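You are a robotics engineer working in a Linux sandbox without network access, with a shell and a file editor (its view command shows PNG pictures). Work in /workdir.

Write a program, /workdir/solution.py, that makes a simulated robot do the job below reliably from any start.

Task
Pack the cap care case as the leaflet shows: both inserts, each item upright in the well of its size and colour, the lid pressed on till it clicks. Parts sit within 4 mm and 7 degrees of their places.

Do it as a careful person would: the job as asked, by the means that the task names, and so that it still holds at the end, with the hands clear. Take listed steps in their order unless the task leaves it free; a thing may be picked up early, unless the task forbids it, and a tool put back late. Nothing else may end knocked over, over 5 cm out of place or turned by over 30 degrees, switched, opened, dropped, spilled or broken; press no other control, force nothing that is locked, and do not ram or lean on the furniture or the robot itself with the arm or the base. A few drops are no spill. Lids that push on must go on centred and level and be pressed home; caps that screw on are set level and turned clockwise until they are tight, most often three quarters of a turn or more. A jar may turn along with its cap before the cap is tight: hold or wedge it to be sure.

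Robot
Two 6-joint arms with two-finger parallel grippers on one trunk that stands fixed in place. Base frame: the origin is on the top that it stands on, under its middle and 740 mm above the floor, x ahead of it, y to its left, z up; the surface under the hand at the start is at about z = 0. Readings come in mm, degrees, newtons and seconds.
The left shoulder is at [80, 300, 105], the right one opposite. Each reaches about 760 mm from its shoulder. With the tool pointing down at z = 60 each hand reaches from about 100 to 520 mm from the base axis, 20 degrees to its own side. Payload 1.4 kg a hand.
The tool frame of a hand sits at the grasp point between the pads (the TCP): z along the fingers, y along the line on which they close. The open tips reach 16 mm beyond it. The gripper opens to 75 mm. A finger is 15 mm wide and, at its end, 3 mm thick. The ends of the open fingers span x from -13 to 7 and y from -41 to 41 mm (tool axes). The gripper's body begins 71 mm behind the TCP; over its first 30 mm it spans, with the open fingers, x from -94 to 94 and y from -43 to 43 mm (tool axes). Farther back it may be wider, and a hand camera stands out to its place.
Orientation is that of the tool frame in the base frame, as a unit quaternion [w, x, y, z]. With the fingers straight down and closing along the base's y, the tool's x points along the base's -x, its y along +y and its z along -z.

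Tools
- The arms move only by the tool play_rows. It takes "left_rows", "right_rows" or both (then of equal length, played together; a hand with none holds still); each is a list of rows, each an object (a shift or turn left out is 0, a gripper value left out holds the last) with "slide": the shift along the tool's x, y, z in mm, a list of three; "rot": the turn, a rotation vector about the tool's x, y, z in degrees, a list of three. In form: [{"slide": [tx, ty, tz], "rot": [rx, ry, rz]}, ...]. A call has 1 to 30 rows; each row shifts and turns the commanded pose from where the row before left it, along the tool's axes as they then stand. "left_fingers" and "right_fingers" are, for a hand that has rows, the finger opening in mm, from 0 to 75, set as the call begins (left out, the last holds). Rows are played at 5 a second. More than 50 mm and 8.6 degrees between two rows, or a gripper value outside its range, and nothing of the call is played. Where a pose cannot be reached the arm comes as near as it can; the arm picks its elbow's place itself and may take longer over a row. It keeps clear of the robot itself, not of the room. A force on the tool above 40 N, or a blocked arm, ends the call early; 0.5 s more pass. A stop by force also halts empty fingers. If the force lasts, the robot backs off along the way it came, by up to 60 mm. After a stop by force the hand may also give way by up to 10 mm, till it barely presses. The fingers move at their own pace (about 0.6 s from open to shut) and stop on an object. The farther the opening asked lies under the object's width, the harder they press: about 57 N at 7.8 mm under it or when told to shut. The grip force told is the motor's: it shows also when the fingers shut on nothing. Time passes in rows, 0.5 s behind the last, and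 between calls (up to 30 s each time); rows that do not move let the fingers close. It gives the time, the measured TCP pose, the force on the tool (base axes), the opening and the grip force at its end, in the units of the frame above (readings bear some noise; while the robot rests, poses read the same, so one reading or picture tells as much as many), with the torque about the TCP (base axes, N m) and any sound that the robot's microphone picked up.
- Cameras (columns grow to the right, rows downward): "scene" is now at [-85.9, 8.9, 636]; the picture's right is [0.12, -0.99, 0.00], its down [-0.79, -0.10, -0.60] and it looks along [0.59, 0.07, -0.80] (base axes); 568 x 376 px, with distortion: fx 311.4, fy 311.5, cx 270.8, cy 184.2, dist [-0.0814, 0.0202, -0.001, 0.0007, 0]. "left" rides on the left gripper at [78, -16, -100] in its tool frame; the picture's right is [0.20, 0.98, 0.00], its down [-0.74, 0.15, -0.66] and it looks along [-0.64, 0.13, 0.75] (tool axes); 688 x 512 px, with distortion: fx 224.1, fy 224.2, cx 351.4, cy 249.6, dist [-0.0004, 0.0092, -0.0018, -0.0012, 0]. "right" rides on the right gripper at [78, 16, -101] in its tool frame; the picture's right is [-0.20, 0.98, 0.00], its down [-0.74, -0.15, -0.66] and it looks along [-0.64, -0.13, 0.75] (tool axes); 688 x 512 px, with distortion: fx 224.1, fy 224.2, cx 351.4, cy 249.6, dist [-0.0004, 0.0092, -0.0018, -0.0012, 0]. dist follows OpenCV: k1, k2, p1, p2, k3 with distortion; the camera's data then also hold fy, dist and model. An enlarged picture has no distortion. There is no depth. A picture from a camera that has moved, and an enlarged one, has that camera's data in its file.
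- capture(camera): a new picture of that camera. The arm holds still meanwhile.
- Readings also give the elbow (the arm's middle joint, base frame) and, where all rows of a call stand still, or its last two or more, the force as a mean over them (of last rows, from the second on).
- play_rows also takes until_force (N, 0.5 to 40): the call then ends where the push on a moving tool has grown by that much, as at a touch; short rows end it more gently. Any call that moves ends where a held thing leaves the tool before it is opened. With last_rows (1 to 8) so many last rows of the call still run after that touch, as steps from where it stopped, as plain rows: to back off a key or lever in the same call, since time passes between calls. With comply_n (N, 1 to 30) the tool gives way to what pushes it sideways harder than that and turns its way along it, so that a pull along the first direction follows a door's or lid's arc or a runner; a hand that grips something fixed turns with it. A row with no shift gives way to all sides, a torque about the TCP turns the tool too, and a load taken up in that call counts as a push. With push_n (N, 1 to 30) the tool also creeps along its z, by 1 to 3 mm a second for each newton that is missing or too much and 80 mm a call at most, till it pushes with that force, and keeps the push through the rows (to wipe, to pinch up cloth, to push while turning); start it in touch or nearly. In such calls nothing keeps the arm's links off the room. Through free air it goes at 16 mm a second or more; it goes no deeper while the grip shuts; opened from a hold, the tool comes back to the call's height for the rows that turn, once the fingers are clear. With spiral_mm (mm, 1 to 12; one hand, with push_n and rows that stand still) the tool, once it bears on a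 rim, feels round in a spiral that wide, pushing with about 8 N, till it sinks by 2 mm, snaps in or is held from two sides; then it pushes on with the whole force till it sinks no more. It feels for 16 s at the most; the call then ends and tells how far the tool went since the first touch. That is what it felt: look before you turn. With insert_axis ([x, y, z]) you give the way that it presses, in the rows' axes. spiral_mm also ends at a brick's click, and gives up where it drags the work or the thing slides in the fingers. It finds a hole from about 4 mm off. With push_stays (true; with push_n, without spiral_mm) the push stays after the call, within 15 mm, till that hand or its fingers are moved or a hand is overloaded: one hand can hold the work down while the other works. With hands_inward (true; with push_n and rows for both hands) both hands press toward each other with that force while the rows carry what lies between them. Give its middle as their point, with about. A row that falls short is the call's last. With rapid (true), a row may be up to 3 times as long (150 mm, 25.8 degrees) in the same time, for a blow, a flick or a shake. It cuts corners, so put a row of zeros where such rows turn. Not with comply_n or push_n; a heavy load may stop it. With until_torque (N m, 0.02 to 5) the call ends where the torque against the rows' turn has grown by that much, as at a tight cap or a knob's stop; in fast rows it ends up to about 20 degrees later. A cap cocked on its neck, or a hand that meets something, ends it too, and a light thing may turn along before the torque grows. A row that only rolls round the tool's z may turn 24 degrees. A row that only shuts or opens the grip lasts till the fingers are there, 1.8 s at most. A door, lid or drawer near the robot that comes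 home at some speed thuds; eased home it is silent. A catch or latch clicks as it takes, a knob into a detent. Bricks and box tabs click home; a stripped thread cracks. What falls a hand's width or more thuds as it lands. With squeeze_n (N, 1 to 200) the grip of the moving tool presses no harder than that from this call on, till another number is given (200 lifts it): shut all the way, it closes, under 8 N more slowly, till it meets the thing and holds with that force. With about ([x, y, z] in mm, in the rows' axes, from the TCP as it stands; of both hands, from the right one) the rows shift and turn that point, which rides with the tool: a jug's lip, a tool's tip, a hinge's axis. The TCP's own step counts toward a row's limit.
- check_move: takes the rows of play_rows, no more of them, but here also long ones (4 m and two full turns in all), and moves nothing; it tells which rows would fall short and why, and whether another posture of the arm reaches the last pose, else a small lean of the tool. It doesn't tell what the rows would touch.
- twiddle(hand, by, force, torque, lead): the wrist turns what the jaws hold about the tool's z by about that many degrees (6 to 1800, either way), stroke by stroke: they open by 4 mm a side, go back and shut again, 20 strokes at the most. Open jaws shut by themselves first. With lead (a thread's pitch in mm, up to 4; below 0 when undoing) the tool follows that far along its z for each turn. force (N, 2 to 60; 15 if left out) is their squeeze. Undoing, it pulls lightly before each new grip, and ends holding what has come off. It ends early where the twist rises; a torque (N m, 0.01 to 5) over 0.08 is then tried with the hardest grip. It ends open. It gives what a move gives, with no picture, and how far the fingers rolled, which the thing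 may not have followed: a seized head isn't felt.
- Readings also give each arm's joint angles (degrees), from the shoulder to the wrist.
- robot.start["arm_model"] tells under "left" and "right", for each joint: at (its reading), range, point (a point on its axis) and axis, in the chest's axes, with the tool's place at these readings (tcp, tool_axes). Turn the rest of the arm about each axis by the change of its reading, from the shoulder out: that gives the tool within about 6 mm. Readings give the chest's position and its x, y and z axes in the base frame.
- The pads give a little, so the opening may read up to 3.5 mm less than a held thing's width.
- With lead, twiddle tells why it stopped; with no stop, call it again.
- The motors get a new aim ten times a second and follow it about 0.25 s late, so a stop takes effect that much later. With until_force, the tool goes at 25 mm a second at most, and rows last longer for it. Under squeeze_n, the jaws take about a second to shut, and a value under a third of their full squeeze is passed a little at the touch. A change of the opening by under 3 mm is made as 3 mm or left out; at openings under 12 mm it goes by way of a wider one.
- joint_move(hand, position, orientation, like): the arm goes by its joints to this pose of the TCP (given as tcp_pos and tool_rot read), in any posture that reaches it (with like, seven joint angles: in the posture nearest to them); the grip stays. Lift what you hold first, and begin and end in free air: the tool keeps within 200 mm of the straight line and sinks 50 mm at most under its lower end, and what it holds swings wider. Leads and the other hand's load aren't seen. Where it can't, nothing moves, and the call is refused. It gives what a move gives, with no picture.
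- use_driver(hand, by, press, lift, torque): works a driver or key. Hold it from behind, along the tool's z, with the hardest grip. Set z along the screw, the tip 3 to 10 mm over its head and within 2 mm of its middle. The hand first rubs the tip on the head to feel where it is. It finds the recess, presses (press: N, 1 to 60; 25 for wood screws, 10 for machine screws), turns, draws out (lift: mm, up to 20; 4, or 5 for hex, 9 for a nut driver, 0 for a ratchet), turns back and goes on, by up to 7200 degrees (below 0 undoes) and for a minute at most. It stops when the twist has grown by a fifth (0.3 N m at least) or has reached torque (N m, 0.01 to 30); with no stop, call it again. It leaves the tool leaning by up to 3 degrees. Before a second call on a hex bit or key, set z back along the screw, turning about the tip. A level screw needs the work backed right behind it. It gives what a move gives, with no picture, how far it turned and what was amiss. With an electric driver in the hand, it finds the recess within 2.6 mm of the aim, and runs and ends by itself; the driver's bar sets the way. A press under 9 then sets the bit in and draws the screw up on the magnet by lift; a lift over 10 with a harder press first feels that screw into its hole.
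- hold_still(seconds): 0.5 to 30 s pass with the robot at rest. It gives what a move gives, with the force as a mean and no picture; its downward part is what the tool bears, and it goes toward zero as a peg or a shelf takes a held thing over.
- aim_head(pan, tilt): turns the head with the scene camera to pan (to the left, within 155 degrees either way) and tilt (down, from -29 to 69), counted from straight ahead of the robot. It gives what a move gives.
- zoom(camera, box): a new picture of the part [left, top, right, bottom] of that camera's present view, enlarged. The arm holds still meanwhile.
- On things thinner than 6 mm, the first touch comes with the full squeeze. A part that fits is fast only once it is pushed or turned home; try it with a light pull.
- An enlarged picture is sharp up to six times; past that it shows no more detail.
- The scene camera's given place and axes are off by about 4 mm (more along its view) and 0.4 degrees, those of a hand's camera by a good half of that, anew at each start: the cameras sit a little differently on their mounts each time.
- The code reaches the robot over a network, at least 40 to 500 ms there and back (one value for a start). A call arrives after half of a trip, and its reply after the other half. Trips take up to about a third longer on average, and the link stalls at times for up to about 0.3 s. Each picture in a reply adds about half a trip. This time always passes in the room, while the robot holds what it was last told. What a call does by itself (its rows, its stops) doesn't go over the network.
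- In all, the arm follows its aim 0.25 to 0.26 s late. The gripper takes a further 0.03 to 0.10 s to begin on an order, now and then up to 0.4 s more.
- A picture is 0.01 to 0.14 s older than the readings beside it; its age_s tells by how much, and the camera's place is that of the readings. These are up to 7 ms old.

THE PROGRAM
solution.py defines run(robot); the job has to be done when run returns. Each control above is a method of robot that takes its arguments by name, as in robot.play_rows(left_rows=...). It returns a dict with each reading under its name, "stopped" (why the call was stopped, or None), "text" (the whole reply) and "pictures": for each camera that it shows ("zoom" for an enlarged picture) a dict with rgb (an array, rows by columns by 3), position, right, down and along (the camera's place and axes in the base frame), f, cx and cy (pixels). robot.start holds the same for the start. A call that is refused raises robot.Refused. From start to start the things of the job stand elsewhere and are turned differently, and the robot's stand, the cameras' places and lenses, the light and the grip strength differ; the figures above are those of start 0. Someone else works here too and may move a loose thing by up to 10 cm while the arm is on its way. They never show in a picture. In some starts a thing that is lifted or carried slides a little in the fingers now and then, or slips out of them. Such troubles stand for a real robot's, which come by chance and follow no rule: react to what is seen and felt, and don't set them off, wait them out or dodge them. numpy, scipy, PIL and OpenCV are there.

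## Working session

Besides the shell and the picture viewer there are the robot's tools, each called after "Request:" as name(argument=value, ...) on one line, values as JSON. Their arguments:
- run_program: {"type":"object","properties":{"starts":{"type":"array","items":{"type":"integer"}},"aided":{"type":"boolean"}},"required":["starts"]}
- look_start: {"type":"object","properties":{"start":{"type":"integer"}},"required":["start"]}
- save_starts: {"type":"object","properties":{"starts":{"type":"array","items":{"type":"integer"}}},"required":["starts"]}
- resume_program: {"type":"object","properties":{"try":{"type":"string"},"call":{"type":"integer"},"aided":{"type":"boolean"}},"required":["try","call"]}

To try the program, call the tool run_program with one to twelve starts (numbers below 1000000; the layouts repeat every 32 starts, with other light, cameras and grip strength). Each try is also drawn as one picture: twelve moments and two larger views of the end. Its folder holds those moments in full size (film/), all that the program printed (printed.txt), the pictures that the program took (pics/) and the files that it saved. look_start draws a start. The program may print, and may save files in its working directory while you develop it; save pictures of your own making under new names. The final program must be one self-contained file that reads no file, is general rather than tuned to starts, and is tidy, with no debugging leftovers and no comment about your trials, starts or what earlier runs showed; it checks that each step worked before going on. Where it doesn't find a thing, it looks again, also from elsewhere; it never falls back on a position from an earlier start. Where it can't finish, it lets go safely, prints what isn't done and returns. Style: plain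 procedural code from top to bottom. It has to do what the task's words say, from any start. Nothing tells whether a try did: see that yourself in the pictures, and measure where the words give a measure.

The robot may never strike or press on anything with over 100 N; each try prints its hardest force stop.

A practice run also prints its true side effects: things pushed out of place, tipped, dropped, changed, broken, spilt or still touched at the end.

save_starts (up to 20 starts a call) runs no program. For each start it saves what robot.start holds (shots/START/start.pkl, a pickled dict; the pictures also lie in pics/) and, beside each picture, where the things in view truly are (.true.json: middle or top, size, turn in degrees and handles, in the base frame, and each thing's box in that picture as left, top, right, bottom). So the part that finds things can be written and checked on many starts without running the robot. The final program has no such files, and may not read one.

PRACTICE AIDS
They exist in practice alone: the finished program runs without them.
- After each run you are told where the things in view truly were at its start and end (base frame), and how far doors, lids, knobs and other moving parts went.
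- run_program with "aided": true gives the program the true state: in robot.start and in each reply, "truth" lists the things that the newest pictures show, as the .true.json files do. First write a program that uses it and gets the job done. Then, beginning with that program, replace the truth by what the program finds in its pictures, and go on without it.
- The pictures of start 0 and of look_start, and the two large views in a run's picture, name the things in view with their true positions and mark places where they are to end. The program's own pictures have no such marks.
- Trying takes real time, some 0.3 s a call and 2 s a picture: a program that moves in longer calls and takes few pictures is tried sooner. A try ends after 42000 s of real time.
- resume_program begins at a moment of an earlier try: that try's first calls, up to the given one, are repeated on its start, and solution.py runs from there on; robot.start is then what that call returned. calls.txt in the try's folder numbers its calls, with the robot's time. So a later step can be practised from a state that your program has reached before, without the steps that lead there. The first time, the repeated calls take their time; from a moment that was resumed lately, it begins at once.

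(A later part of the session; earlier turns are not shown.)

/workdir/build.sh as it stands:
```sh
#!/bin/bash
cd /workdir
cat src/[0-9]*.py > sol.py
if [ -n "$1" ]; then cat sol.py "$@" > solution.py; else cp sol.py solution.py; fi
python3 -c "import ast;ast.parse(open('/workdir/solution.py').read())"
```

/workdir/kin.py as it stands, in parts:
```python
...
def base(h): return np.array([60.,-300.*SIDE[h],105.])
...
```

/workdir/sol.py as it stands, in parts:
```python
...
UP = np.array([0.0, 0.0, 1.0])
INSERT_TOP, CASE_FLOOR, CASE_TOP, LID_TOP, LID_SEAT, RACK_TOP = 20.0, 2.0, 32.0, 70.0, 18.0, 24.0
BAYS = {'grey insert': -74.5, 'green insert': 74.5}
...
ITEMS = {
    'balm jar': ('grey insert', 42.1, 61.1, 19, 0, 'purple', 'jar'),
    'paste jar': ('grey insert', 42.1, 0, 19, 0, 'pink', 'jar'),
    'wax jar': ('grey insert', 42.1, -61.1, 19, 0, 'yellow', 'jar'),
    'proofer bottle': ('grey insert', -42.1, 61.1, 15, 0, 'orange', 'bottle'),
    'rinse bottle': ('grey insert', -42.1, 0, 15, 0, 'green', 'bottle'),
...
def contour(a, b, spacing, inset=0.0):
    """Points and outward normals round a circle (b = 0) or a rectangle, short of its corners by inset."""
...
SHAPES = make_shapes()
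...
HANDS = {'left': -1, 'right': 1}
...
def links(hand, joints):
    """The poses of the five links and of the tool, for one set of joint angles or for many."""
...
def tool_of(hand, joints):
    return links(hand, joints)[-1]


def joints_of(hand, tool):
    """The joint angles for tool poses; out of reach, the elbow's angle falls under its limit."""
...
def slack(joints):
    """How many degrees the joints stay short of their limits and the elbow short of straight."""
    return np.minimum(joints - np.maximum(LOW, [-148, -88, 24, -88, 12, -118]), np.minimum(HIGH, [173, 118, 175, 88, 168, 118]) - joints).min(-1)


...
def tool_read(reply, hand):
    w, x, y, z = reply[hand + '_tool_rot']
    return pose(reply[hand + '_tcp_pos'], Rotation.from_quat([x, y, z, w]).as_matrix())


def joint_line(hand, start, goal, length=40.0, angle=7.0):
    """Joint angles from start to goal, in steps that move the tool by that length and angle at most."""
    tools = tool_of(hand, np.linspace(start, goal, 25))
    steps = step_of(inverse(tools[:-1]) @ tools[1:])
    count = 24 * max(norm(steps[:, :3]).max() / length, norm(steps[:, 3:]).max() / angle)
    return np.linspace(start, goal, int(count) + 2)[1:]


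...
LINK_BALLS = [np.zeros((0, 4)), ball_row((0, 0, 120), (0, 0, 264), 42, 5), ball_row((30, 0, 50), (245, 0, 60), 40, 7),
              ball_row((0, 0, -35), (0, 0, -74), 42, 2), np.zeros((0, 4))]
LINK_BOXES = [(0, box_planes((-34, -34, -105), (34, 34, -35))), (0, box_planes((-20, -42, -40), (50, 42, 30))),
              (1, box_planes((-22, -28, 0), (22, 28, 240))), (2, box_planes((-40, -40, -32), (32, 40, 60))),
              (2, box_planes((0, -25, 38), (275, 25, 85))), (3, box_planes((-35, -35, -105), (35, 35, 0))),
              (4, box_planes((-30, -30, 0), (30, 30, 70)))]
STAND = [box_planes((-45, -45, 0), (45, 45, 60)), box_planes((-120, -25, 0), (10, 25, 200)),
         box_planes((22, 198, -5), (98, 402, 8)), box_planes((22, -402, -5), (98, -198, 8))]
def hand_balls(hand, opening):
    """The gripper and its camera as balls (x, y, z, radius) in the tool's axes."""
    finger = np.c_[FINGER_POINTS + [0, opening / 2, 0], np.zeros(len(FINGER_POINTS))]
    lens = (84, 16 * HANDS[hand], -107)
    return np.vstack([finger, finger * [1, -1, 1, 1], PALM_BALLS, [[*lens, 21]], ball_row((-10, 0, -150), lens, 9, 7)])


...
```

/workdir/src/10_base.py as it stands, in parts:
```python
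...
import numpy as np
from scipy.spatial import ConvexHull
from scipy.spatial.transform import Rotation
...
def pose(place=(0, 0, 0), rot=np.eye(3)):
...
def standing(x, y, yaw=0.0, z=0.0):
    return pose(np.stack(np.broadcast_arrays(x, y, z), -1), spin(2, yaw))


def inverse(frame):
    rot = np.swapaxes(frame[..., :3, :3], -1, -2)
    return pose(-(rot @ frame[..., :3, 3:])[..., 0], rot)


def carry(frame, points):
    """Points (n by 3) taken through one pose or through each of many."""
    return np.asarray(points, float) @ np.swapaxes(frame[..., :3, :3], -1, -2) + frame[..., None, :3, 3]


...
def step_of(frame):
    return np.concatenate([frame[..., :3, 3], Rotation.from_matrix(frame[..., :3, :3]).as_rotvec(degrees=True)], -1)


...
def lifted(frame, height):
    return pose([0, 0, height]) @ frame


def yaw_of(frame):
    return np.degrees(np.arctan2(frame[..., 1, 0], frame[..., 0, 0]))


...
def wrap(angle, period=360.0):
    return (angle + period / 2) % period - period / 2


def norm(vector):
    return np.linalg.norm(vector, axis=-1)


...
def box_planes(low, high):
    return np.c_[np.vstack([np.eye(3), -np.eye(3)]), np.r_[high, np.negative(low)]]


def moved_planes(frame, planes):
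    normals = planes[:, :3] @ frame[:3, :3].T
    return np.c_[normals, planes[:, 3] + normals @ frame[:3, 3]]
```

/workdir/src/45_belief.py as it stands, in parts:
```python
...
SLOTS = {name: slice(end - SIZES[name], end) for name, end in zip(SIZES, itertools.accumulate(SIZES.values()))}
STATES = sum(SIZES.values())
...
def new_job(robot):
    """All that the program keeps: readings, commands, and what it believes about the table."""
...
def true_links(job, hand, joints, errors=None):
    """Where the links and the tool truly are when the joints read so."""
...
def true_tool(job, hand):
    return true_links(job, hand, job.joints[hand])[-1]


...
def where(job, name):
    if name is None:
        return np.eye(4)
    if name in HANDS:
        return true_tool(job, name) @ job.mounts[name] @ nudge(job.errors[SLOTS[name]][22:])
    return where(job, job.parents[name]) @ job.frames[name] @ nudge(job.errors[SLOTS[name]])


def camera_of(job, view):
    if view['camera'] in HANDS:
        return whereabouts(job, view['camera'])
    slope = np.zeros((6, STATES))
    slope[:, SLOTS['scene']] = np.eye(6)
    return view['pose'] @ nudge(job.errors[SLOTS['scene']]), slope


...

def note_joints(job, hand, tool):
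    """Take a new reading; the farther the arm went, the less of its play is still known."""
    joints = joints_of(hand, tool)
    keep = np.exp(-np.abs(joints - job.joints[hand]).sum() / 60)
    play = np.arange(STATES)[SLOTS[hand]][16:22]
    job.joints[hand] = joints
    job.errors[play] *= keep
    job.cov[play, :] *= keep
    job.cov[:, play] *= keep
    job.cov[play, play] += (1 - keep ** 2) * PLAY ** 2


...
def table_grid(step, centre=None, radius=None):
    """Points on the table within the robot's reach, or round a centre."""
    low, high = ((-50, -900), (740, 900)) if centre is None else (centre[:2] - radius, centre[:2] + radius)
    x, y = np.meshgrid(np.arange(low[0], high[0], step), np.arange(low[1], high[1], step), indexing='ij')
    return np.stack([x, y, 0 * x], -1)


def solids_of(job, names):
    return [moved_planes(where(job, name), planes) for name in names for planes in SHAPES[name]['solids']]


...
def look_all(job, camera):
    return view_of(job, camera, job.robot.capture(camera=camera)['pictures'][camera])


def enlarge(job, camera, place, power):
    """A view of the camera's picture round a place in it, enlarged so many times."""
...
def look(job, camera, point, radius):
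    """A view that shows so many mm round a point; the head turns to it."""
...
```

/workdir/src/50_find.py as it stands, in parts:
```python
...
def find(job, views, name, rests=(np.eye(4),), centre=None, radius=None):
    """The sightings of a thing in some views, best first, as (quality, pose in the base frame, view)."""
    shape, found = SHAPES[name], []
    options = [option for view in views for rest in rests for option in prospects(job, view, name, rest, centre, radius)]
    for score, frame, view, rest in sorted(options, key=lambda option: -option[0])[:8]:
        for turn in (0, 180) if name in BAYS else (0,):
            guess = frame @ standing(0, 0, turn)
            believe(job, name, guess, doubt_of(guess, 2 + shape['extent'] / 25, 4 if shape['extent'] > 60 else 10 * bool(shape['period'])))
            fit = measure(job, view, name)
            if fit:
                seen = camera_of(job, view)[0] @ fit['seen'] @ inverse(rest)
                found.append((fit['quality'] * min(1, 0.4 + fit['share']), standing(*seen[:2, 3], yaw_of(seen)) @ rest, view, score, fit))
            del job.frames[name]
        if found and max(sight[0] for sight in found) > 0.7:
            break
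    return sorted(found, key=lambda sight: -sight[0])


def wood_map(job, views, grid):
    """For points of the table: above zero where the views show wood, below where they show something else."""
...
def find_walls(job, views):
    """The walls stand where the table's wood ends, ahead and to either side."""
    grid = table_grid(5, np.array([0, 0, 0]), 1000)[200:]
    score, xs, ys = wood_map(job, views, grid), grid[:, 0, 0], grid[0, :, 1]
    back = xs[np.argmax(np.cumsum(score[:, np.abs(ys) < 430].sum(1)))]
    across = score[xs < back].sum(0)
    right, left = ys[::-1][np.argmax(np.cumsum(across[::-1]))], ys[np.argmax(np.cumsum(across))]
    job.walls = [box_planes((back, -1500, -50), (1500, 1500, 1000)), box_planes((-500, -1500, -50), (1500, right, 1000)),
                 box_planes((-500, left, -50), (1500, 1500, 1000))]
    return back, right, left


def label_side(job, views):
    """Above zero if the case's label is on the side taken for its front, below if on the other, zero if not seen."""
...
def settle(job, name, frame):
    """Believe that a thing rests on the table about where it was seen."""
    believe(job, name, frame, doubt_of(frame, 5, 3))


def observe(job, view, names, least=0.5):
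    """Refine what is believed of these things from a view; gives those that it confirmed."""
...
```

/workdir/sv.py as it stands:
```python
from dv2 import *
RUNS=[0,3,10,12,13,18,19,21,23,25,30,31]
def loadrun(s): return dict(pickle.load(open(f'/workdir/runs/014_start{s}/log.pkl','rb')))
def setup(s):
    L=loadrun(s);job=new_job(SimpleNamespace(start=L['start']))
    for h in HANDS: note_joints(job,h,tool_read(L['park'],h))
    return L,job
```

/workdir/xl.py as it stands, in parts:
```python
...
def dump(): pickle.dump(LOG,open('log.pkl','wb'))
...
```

```bash
cd /workdir && python3 - <<'EOF'
s=open('/workdir/src/50_find.py').read()
s=s.replace("""                seen = camera_of(job, view)[0] @ fit['seen'] @ inverse(rest)
                found.append((fit['quality'] * min(1, 0.4 + fit['share']), standing(*seen[:2, 3], yaw_of(seen)) @ rest, view, score, fit))""",
"""                camera = camera_of(job, view)[0]
                seen = camera @ fit['seen'] @ inverse(rest)
                sight = seen[:3, 3] - camera[:3, 3]
                x, y, _ = seen[:3, 3] - sight * seen[2, 3] / min(sight[2], -1)
                found.append((fit['quality'] * min(1, 0.4 + fit['share']), standing(x, y, yaw_of(seen)) @ rest, view, score, fit))""")
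s=s.replace("    return back, right, left\n","")
open('/workdir/src/50_find.py','w').write(s)
s=open('/workdir/src/10_base.py').read()
s=s.replace("from scipy.spatial import ConvexHull","from scipy.sparse.csgraph import dijkstra\nfrom scipy.spatial import ConvexHull")
open('/workdir/src/10_base.py','w').write(s)
EOF
cat > src/55_clear.py <<'EOF'
# ---------------------------------------------------------------- keeping clear

PARK = np.array([0.0, -35, 80, 20, 90, 0])
CRUISE = np.array([0.0, -10, 80, 78, 90, 0])
WIDE_BERTH = 22.0


def other_hand(hand):
    return 'left' if hand == 'right' else 'right'


def bounded(planes):
    """A solid with the middle and the half sizes of a box round it."""
    centre = np.linalg.lstsq(planes[:, :3], planes[:, 3], rcond=None)[0]
    reach = planes[:, 3] - planes[:, :3] @ centre
    return planes, centre, np.minimum(0.5 * reach @ np.abs(planes[:, :3]), 1.75 * reach.max())


def obstacles(job, hand, without=()):
    """All that a hand has to keep clear of, with the other arm parked."""
    other = other_hand(hand)
    frames = links(other, PARK)
    solids = [moved_planes(frames[link], box) for link, box in LINK_BOXES]
    solids += STAND + job.walls + solids_of(job, set(job.frames) - set(without))
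    return [bounded(planes) for planes in solids]


def gaps_of(points, radii, solids, enough=40.0):
    """For each set of balls: the narrowest gap between them and the solids, up to what is enough."""
    flat, sizes = points.reshape(-1, 3), np.broadcast_to(radii, points.shape[:-1]).ravel()
    gaps = np.full(len(flat), enough)
    if len(flat):
        low, high = flat.min(0) - sizes.max() - enough, flat.max(0) + sizes.max() + enough
        for planes, centre, half in solids:
            if (centre + half > low).all() and (centre - half < high).all():
                near = np.flatnonzero(flat[:, 2] - sizes < centre[2] + half[2] + enough)
                for axis in (1, 0):
                    near = near[np.abs(flat[near, axis] - centre[axis]) - sizes[near] < half[axis] + enough]
                gaps[near] = np.minimum(gaps[near], (planes[:, :3] @ flat[near].T - planes[:, 3:]).max(0) - sizes[near])
    return gaps.reshape(points.shape[:-1]).min(-1)


def clearance(job, hand, joints, balls, solids):
    """The narrowest gap round an arm, and round the balls that ride with its tool, for many sets of joint angles."""
    frames = true_links(job, hand, joints)
    groups = [(frames[-1], balls)] + list(zip(frames, LINK_BALLS))
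    points = np.concatenate([carry(frame, group[:, :3]) for frame, group in groups], -2)
    radii = np.concatenate([group[:, 3] for _, group in groups])
    gaps = np.minimum(gaps_of(points, radii, solids), (points[..., 2] - radii).min(-1))
    for link, box in LINK_BOXES[:3]:
        local = carry(inverse(frames[link]) @ frames[-1], balls[:, :3])
        gaps = np.minimum(gaps, gaps_of(local, balls[:, 3], [bounded(box)], 50.0) - 10)
    return gaps


def body_balls(name):
    """A thing's outside as balls in its own axes."""
    shape = SHAPES[name]
    if name in ITEMS:
        ring = contour(shape['a'], shape['b'], 8)[0]
        points = np.vstack([ring + z * UP for z in np.linspace(0, shape['height'], 7)] + [np.zeros((1, 3))])
        return np.c_[points, np.zeros(len(points))]
    a, b, top = (72, 92, INSERT_TOP) if name in BAYS else (153, 97.5, LID_TOP)
    points = [contour(a, b, 9)[0] + z * UP for z in np.linspace(0, top, 2 + int(top / 30))]
    points.append([(x, y, z) for x in (-a, a) for y in (-b, b) for z in (0, top)])
    points.append([(x, y, 0 if name in BAYS else top - 2) for x in np.arange(12 - a, a, 12) for y in np.arange(12 - b, b, 12)][::1 if name in BAYS else 5])
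    points = np.vstack(points)
    return np.c_[points, np.zeros(len(points))]


def loaded_balls(hand, opening, name, grip):
    """The hand and a thing that it holds with the tool posed so in the thing's axes."""
    body = body_balls(name)
    return np.vstack([hand_balls(hand, opening), np.c_[carry(inverse(grip), body[:, :3]), body[:, 3]]])


def workable(hand, joints):
    """Degrees to spare in the joints; none where the wrist would come back over the arm's base."""
    wrist = carry(inverse(links(hand, joints)[0]) @ links(hand, joints)[4], np.zeros((1, 3)))[..., 0, 0]
    return np.minimum(slack(joints), wrist - 50)


def route(job, hand, start, goal, balls, solids):
    """Joint angles to pass on a free way from start to goal, the goal included; None if none is found."""
    random = np.random.default_rng(len(job.packed))
    ends = np.array([start, goal])
    marks = np.array([[0, 0, 0], [84, 0, -107], [-95, 0, -70], [0, 60, 0]])
    end_gaps, end_places = clearance(job, hand, ends, balls, solids), tool_of(hand, ends)[:, :3, 3]

    def passable(joints, berth):
        away = norm(tool_of(hand, joints)[:, None, :3, 3] - end_places)
        wanted = np.minimum(berth, (np.minimum(end_gaps, 0.8 * end_gaps) - 0.5 + berth / 120 * away).min(1))
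        return (clearance(job, hand, joints, balls, solids) >= wanted) & (workable(hand, joints) > min(2, workable(hand, ends).min() - 1))

    for berth, count in ((WIDE_BERTH, 30), (WIDE_BERTH / 2, 120), (WIDE_BERTH / 4, 300)):
        nodes = [ends]
        for end in ends:
            tool = tool_of(hand, end)
            nodes.append(joints_of(hand, pose(np.outer((20, 40, 70, 100), UP)) @ tool))
            nodes.append(joints_of(hand, tool @ pose(np.outer((-25, -50, -90), UP))))
            high = np.r_[end[0], CRUISE[1:5], end[5]]
            nodes.append(np.linspace(end, high, 5)[1:])
            toward = end + (high - end) * random.uniform(0, 1, (count, 1)) ** 2
            nodes.append(toward + random.normal(size=(count, 6)) * [14, 14, 16, 22, 14, 25] * random.uniform(0.1, 1.2, (count, 1)))
        between = np.linspace(start, goal, count)
        between[:, 1:5] += (CRUISE + random.normal(size=(count, 6)) * 14 - between)[:, 1:5] * random.uniform(0.3, 1.2, (count, 1))
        nodes = np.vstack(nodes + [between])
        nodes = nodes[(np.arange(len(nodes)) < 2) | passable(nodes, berth)]
        places = carry(tool_of(hand, nodes), marks)
        lengths = np.maximum(norm(places[:, None] - places).max(-1), 2.5 * np.abs(nodes[:, None] - nodes).max(-1))
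        costs, tried = lengths + 40, set()
        while len(tried) < 5 * count:
            before = dijkstra(costs, indices=0, return_predecessors=True)[1]
            if before[1] < 0:
                break
            way = [1]
            while way[0]:
                way.insert(0, before[way[0]])
            for i, j in zip(way, way[1:]):
                if (i, j) not in tried:
                    tried.add((i, j))
                    line = np.linspace(nodes[i], nodes[j], int(lengths[i, j] / max(berth / 2, 7)) + 3)[1:-1]
                    if not (passable(line[::4], berth).all() and passable(line, berth).all()):
                        costs[i, j] = costs[j, i] = 0
                        break
            else:
                return nodes[way[1:]]
    return None


EOF
cat > src/60_move.py <<'EOF'
# ---------------------------------------------------------------- moving


def take_reply(job, reply):
    job.reply = reply
    for hand in HANDS:
        note_joints(job, hand, tool_read(reply, hand))
        job.openings[hand] = reply[hand + '_opening']


def play(job, hand, aims, **options):
    """Command the tool through these poses; false if the robot stopped on the way."""
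    if 'fingers' in options:
        options[hand + '_fingers'] = float(np.clip(options.pop('fingers'), 0, 75))
    for first in range(0, len(aims), 30):
        part = np.array([job.aims[hand], *aims[first:first + 30]])
        rows = [dict(slide=step[:3].tolist(), rot=step[3:].tolist()) for step in step_of(inverse(part[:-1]) @ part[1:])]
        take_reply(job, job.robot.play_rows(**{hand + '_rows': rows}, **options))
        job.aims[hand] = part[-1]
        miss = step_of(inverse(part[-1]) @ tool_read(job.reply, hand))
        if job.reply['stopped'] or norm(miss[:3]) > 25 or norm(miss[3:]) > 10:
            job.aims[hand] = tool_read(job.reply, hand)
            return False
    return True


def follow(job, hand, waypoints, **options):
    """Go by the joints through these joint angles, slowing down at each."""
    aims, last = [], joints_of(hand, job.aims[hand])
    for joints in waypoints:
        count = len(joint_line(hand, last, joints)) + 2
        shares = np.cumsum(np.r_[0.35, 0.7, np.ones(max(count - 3, 0)), 0.7, 0.25])
        aims += list(tool_of(hand, last + np.outer(shares / shares[-1], joints - last)))
        last = joints
    return play(job, hand, aims, **options)


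def held_balls(job, hand, opening):
    for name in job.frames:
        if job.parents[name] == hand:
            return loaded_balls(hand, opening, name, inverse(where(job, name)) @ true_tool(job, hand)), [name]
    return hand_balls(hand, opening), []


def travel(job, hand, goal, **options):
    """Take an arm along a free way to these joint angles, with the other one parked."""
    other = other_hand(hand)
    if np.abs(job.joints[other] - PARK).max() > 6 and np.abs(goal - PARK).max() > 0 and not travel(job, other, PARK):
        return False
    balls, held = held_balls(job, hand, max(job.openings[hand], options.get('fingers', 0)))
    way = route(job, hand, job.joints[hand], goal, balls, obstacles(job, hand, held))
    return way is not None and follow(job, hand, way, **options)


EOF
cat > src/70_survey.py <<'EOF'
# ---------------------------------------------------------------- the first look round

PENS = [name for name in ITEMS if ITEMS[name][6] == 'pen']
LARGE = ['care case', 'case lid', 'grey insert', 'green insert', 'leaflet']
SMALL = sorted(ITEMS, key=lambda name: name == 'black fabric pen')
IN_RACK = lifted(np.eye(4), 4.0)
ASIDE = np.array([0.0, 15, 40, 80, 90, 0])
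OVERLOOKS = np.array([[0.0, -22, 96, 86, 90, 0], [45, -22, 96, 86, 100, -40]])
SURE = 0.52


def sweep(job, pans):
    """Views of the table from the head: for each pan, a far and a near one."""
    lens, views = job.robot.start['pictures']['scene'], []
    for pan in pans:
        job.robot.aim_head(pan=pan, tilt=58)
        views += [enlarge(job, 'scene', [lens['cx'], lens['cy'] + shift * lens['f']], 620 / lens['f']) for shift in (-0.22, 0.22)]
        if abs(pan) < 30:
            views.append(look_all(job, 'scene'))
    return views


def spot(job, views, names):
    """Find those of the named things whose place is not known."""
    for name in [name for name in names if name not in job.frames]:
        pens = [where(job, pen)[:3, 3] for pen in PENS if pen in job.frames]
        near = np.mean(pens, 0) if name == 'black fabric pen' and pens else None
        chosen = [view for view in views if ('dist' in view) == (name == 'care case') or view['camera'] in HANDS]
        found = find(job, chosen, name, [IN_RACK if name in PENS else np.eye(4)], near, 130)
        if found and found[0][0] > SURE:
            settle(job, name, found[0][1])
    if 'pen rack' not in job.frames and all(pen in job.frames for pen in PENS):
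        places = np.array([where(job, pen)[:2, 3] for pen in PENS])
        along = np.linalg.svd(places - places.mean(0))[2][0]
        settle(job, 'pen rack', standing(*places.mean(0), np.degrees(np.arctan2(along[1], along[0]))))


def survey(job):
    """Park the arms, find everything, and learn how the cameras and the arms are off. Gives what was not found."""
    for hand in HANDS:
        joints = job.joints[hand]
        follow(job, hand, [np.array([joints[0], -10, 72, 80, 90, joints[5]]), np.array([0, -25, 80, 70, 90, 0]), PARK])
    views = sweep(job, (66, 22, -22, -66))
    spot(job, views, LARGE)
    find_walls(job, views)
    spot(job, views, SMALL)
    for hand, side in HANDS.items():
        if any(name not in job.frames for name in LARGE + SMALL) and travel(job, hand, ASIDE):
            more = sweep(job, (-85 * side, -55 * side, -20 * side))
            spot(job, more, LARGE + SMALL)
            views += more
    for hand in HANDS:
        if np.abs(job.joints[hand] - PARK).max() > 6:
            travel(job, hand, PARK)
    for name in LARGE[:4]:
        if name in job.frames:
            views.append(look(job, 'scene', carry(where(job, name), [SHAPES[name]['middle']])[0], SHAPES[name]['extent']))
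    for view in views:
        if 'dist' not in view:
            observe(job, view, SMALL + LARGE[:4] + ['pen rack'])
    find_walls(job, views)
    job.bare = wood_map(job, views, table_grid(10))
    for hand in HANDS:
        for joints in OVERLOOKS:
            if travel(job, hand, joints):
                views.append(look_all(job, hand))
                if observe(job, views[-1], SMALL + LARGE[:4], 0.58):
                    spot(job, views[-1:], LARGE + SMALL)
    if 'care case' in job.frames and label_side(job, views) < 0:
        turn_round(job, 'care case')
    return [name for name in LARGE[:4] + SMALL if name not in job.frames]


EOF
python3 - <<'EOF'
s=open('/workdir/src/45_belief.py').read()
s=s.replace("def note_joints","""def turn_round(job, name):
    \"\"\"Give a thing's own axes half a turn; all that is known of it stays.\"\"\"
    slot, half = SLOTS[name], standing(0, 0, 180)
    signs = np.ones(STATES)
    signs[slot] = (-1, -1, 1, -1, -1, 1)
    job.frames[name] = job.frames[name] @ half
    job.errors, job.cov = job.errors * signs, job.cov * np.outer(signs, signs)


def note_joints""")
open('/workdir/src/45_belief.py','w').write(s)
EOF
cat > spy.py <<'EOF'


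import pickle,time,traceback
np.set_printoptions(precision=1,suppress=True,linewidth=170)
class Spy:
    """dev only: logs every call"""
    def __init__(s,robot): s.r=robot;s.start=robot.start;s.Refused=robot.Refused;s.log=[('start',{},robot.start)];s.truth={t['name']:t for t in robot.start.get('truth',[])}
    def __getattr__(s,k):
        def f(**kw):
            r=getattr(s.r,k)(**kw);s.log.append((k,kw,r))
            for t in r.get('truth',[]): s.truth[t['name']]=t
            return r
        return f
def tpose(t): return standing(t['centre'][0],t['centre'][1],t['yaw'],t['foot_top_z'][0])
def jobstate(job): return {k:v for k,v in vars(job).items() if k!='robot'}
EOF
cat > e8.py <<'EOF'
def run(robot):
    spy=Spy(robot);job=new_job(spy);t=time.time()
    try:
        miss=survey(job);T=spy.truth
        E={n:where(job,n)[:2,3]-T[n]['centre'][:2] for n in job.frames if n in T}
        Y={n:round(float(wrap(yaw_of(where(job,n))-T[n]['yaw'],360 if n=='care case' else SHAPES[n]['period'])),1) for n in E if SHAPES[n]['period']}
        print('missing',miss,'worst',max((round(norm(e),1),n) for n,e in E.items()),'yaw',max((abs(y),n) for n,y in Y.items()),'walls',job.walls[0][3,3],job.walls[1][1,3],job.walls[2][4,3],'t',round(time.time()-t),job.reply['time_s'],'leaflet','leaflet' in job.frames)
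    finally:
        pickle.dump(spy.log,open('log.pkl','wb'));pickle.dump((jobstate(job),spy.truth),open('job.pkl','wb'))
EOF
./build.sh spy.py e8.py; cat > h7.py <<'EOF'
from sv import *
L,job=setup(13)
for n,t in L['truth'].items():
    if n in SHAPES: settle(job,n,tpose(t))
job.walls=[box_planes((740, -1500, -50), (1500, 1500, 1000)), box_planes((-500, -1500, -50), (1500, -745, 1000))]
for h in HANDS:
  q=PARK
  for g in (ASIDE,PARK,OVERLOOKS[0],OVERLOOKS[1],PARK):
    t=time.time();B=hand_balls(h,75);S=obstacles(job,h);w=route(job,h,q,g,B,S);print(h,None if w is None else len(w),round(time.time()-t,2),clearance(job,h,g[None],B,S),workable(h,g),tool_of(h,g)[:3,3]);q=g
EOF
python3 h7.py
```

```text
left 1 0.03 [40.] 8.0 [453.41 300.   348.65]
left 1 0.02 [40.] 16.457351563547235 [295.77 300.   598.6 ]
left 1 0.02 [40.] 2.0 [240.92 300.   234.13]
left 1 0.02 [40.] 2.0 [233.08 207.15 244.64]
left 1 0.02 [40.] 16.457351563547235 [295.77 300.   598.6 ]
right 1 0.02 [40.] 8.0 [ 453.41 -300.    348.65]
right 1 0.02 [40.] 16.457351563547235 [ 295.77 -300.    598.6 ]
right 1 0.03 [40.] 2.0 [ 240.92 -300.    234.13]
right 1 0.03 [40.] 2.0 [ 233.08 -207.15  244.64]
right 1 0.03 [40.] 16.457351563547235 [ 295.77 -300.    598.6 ]
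```

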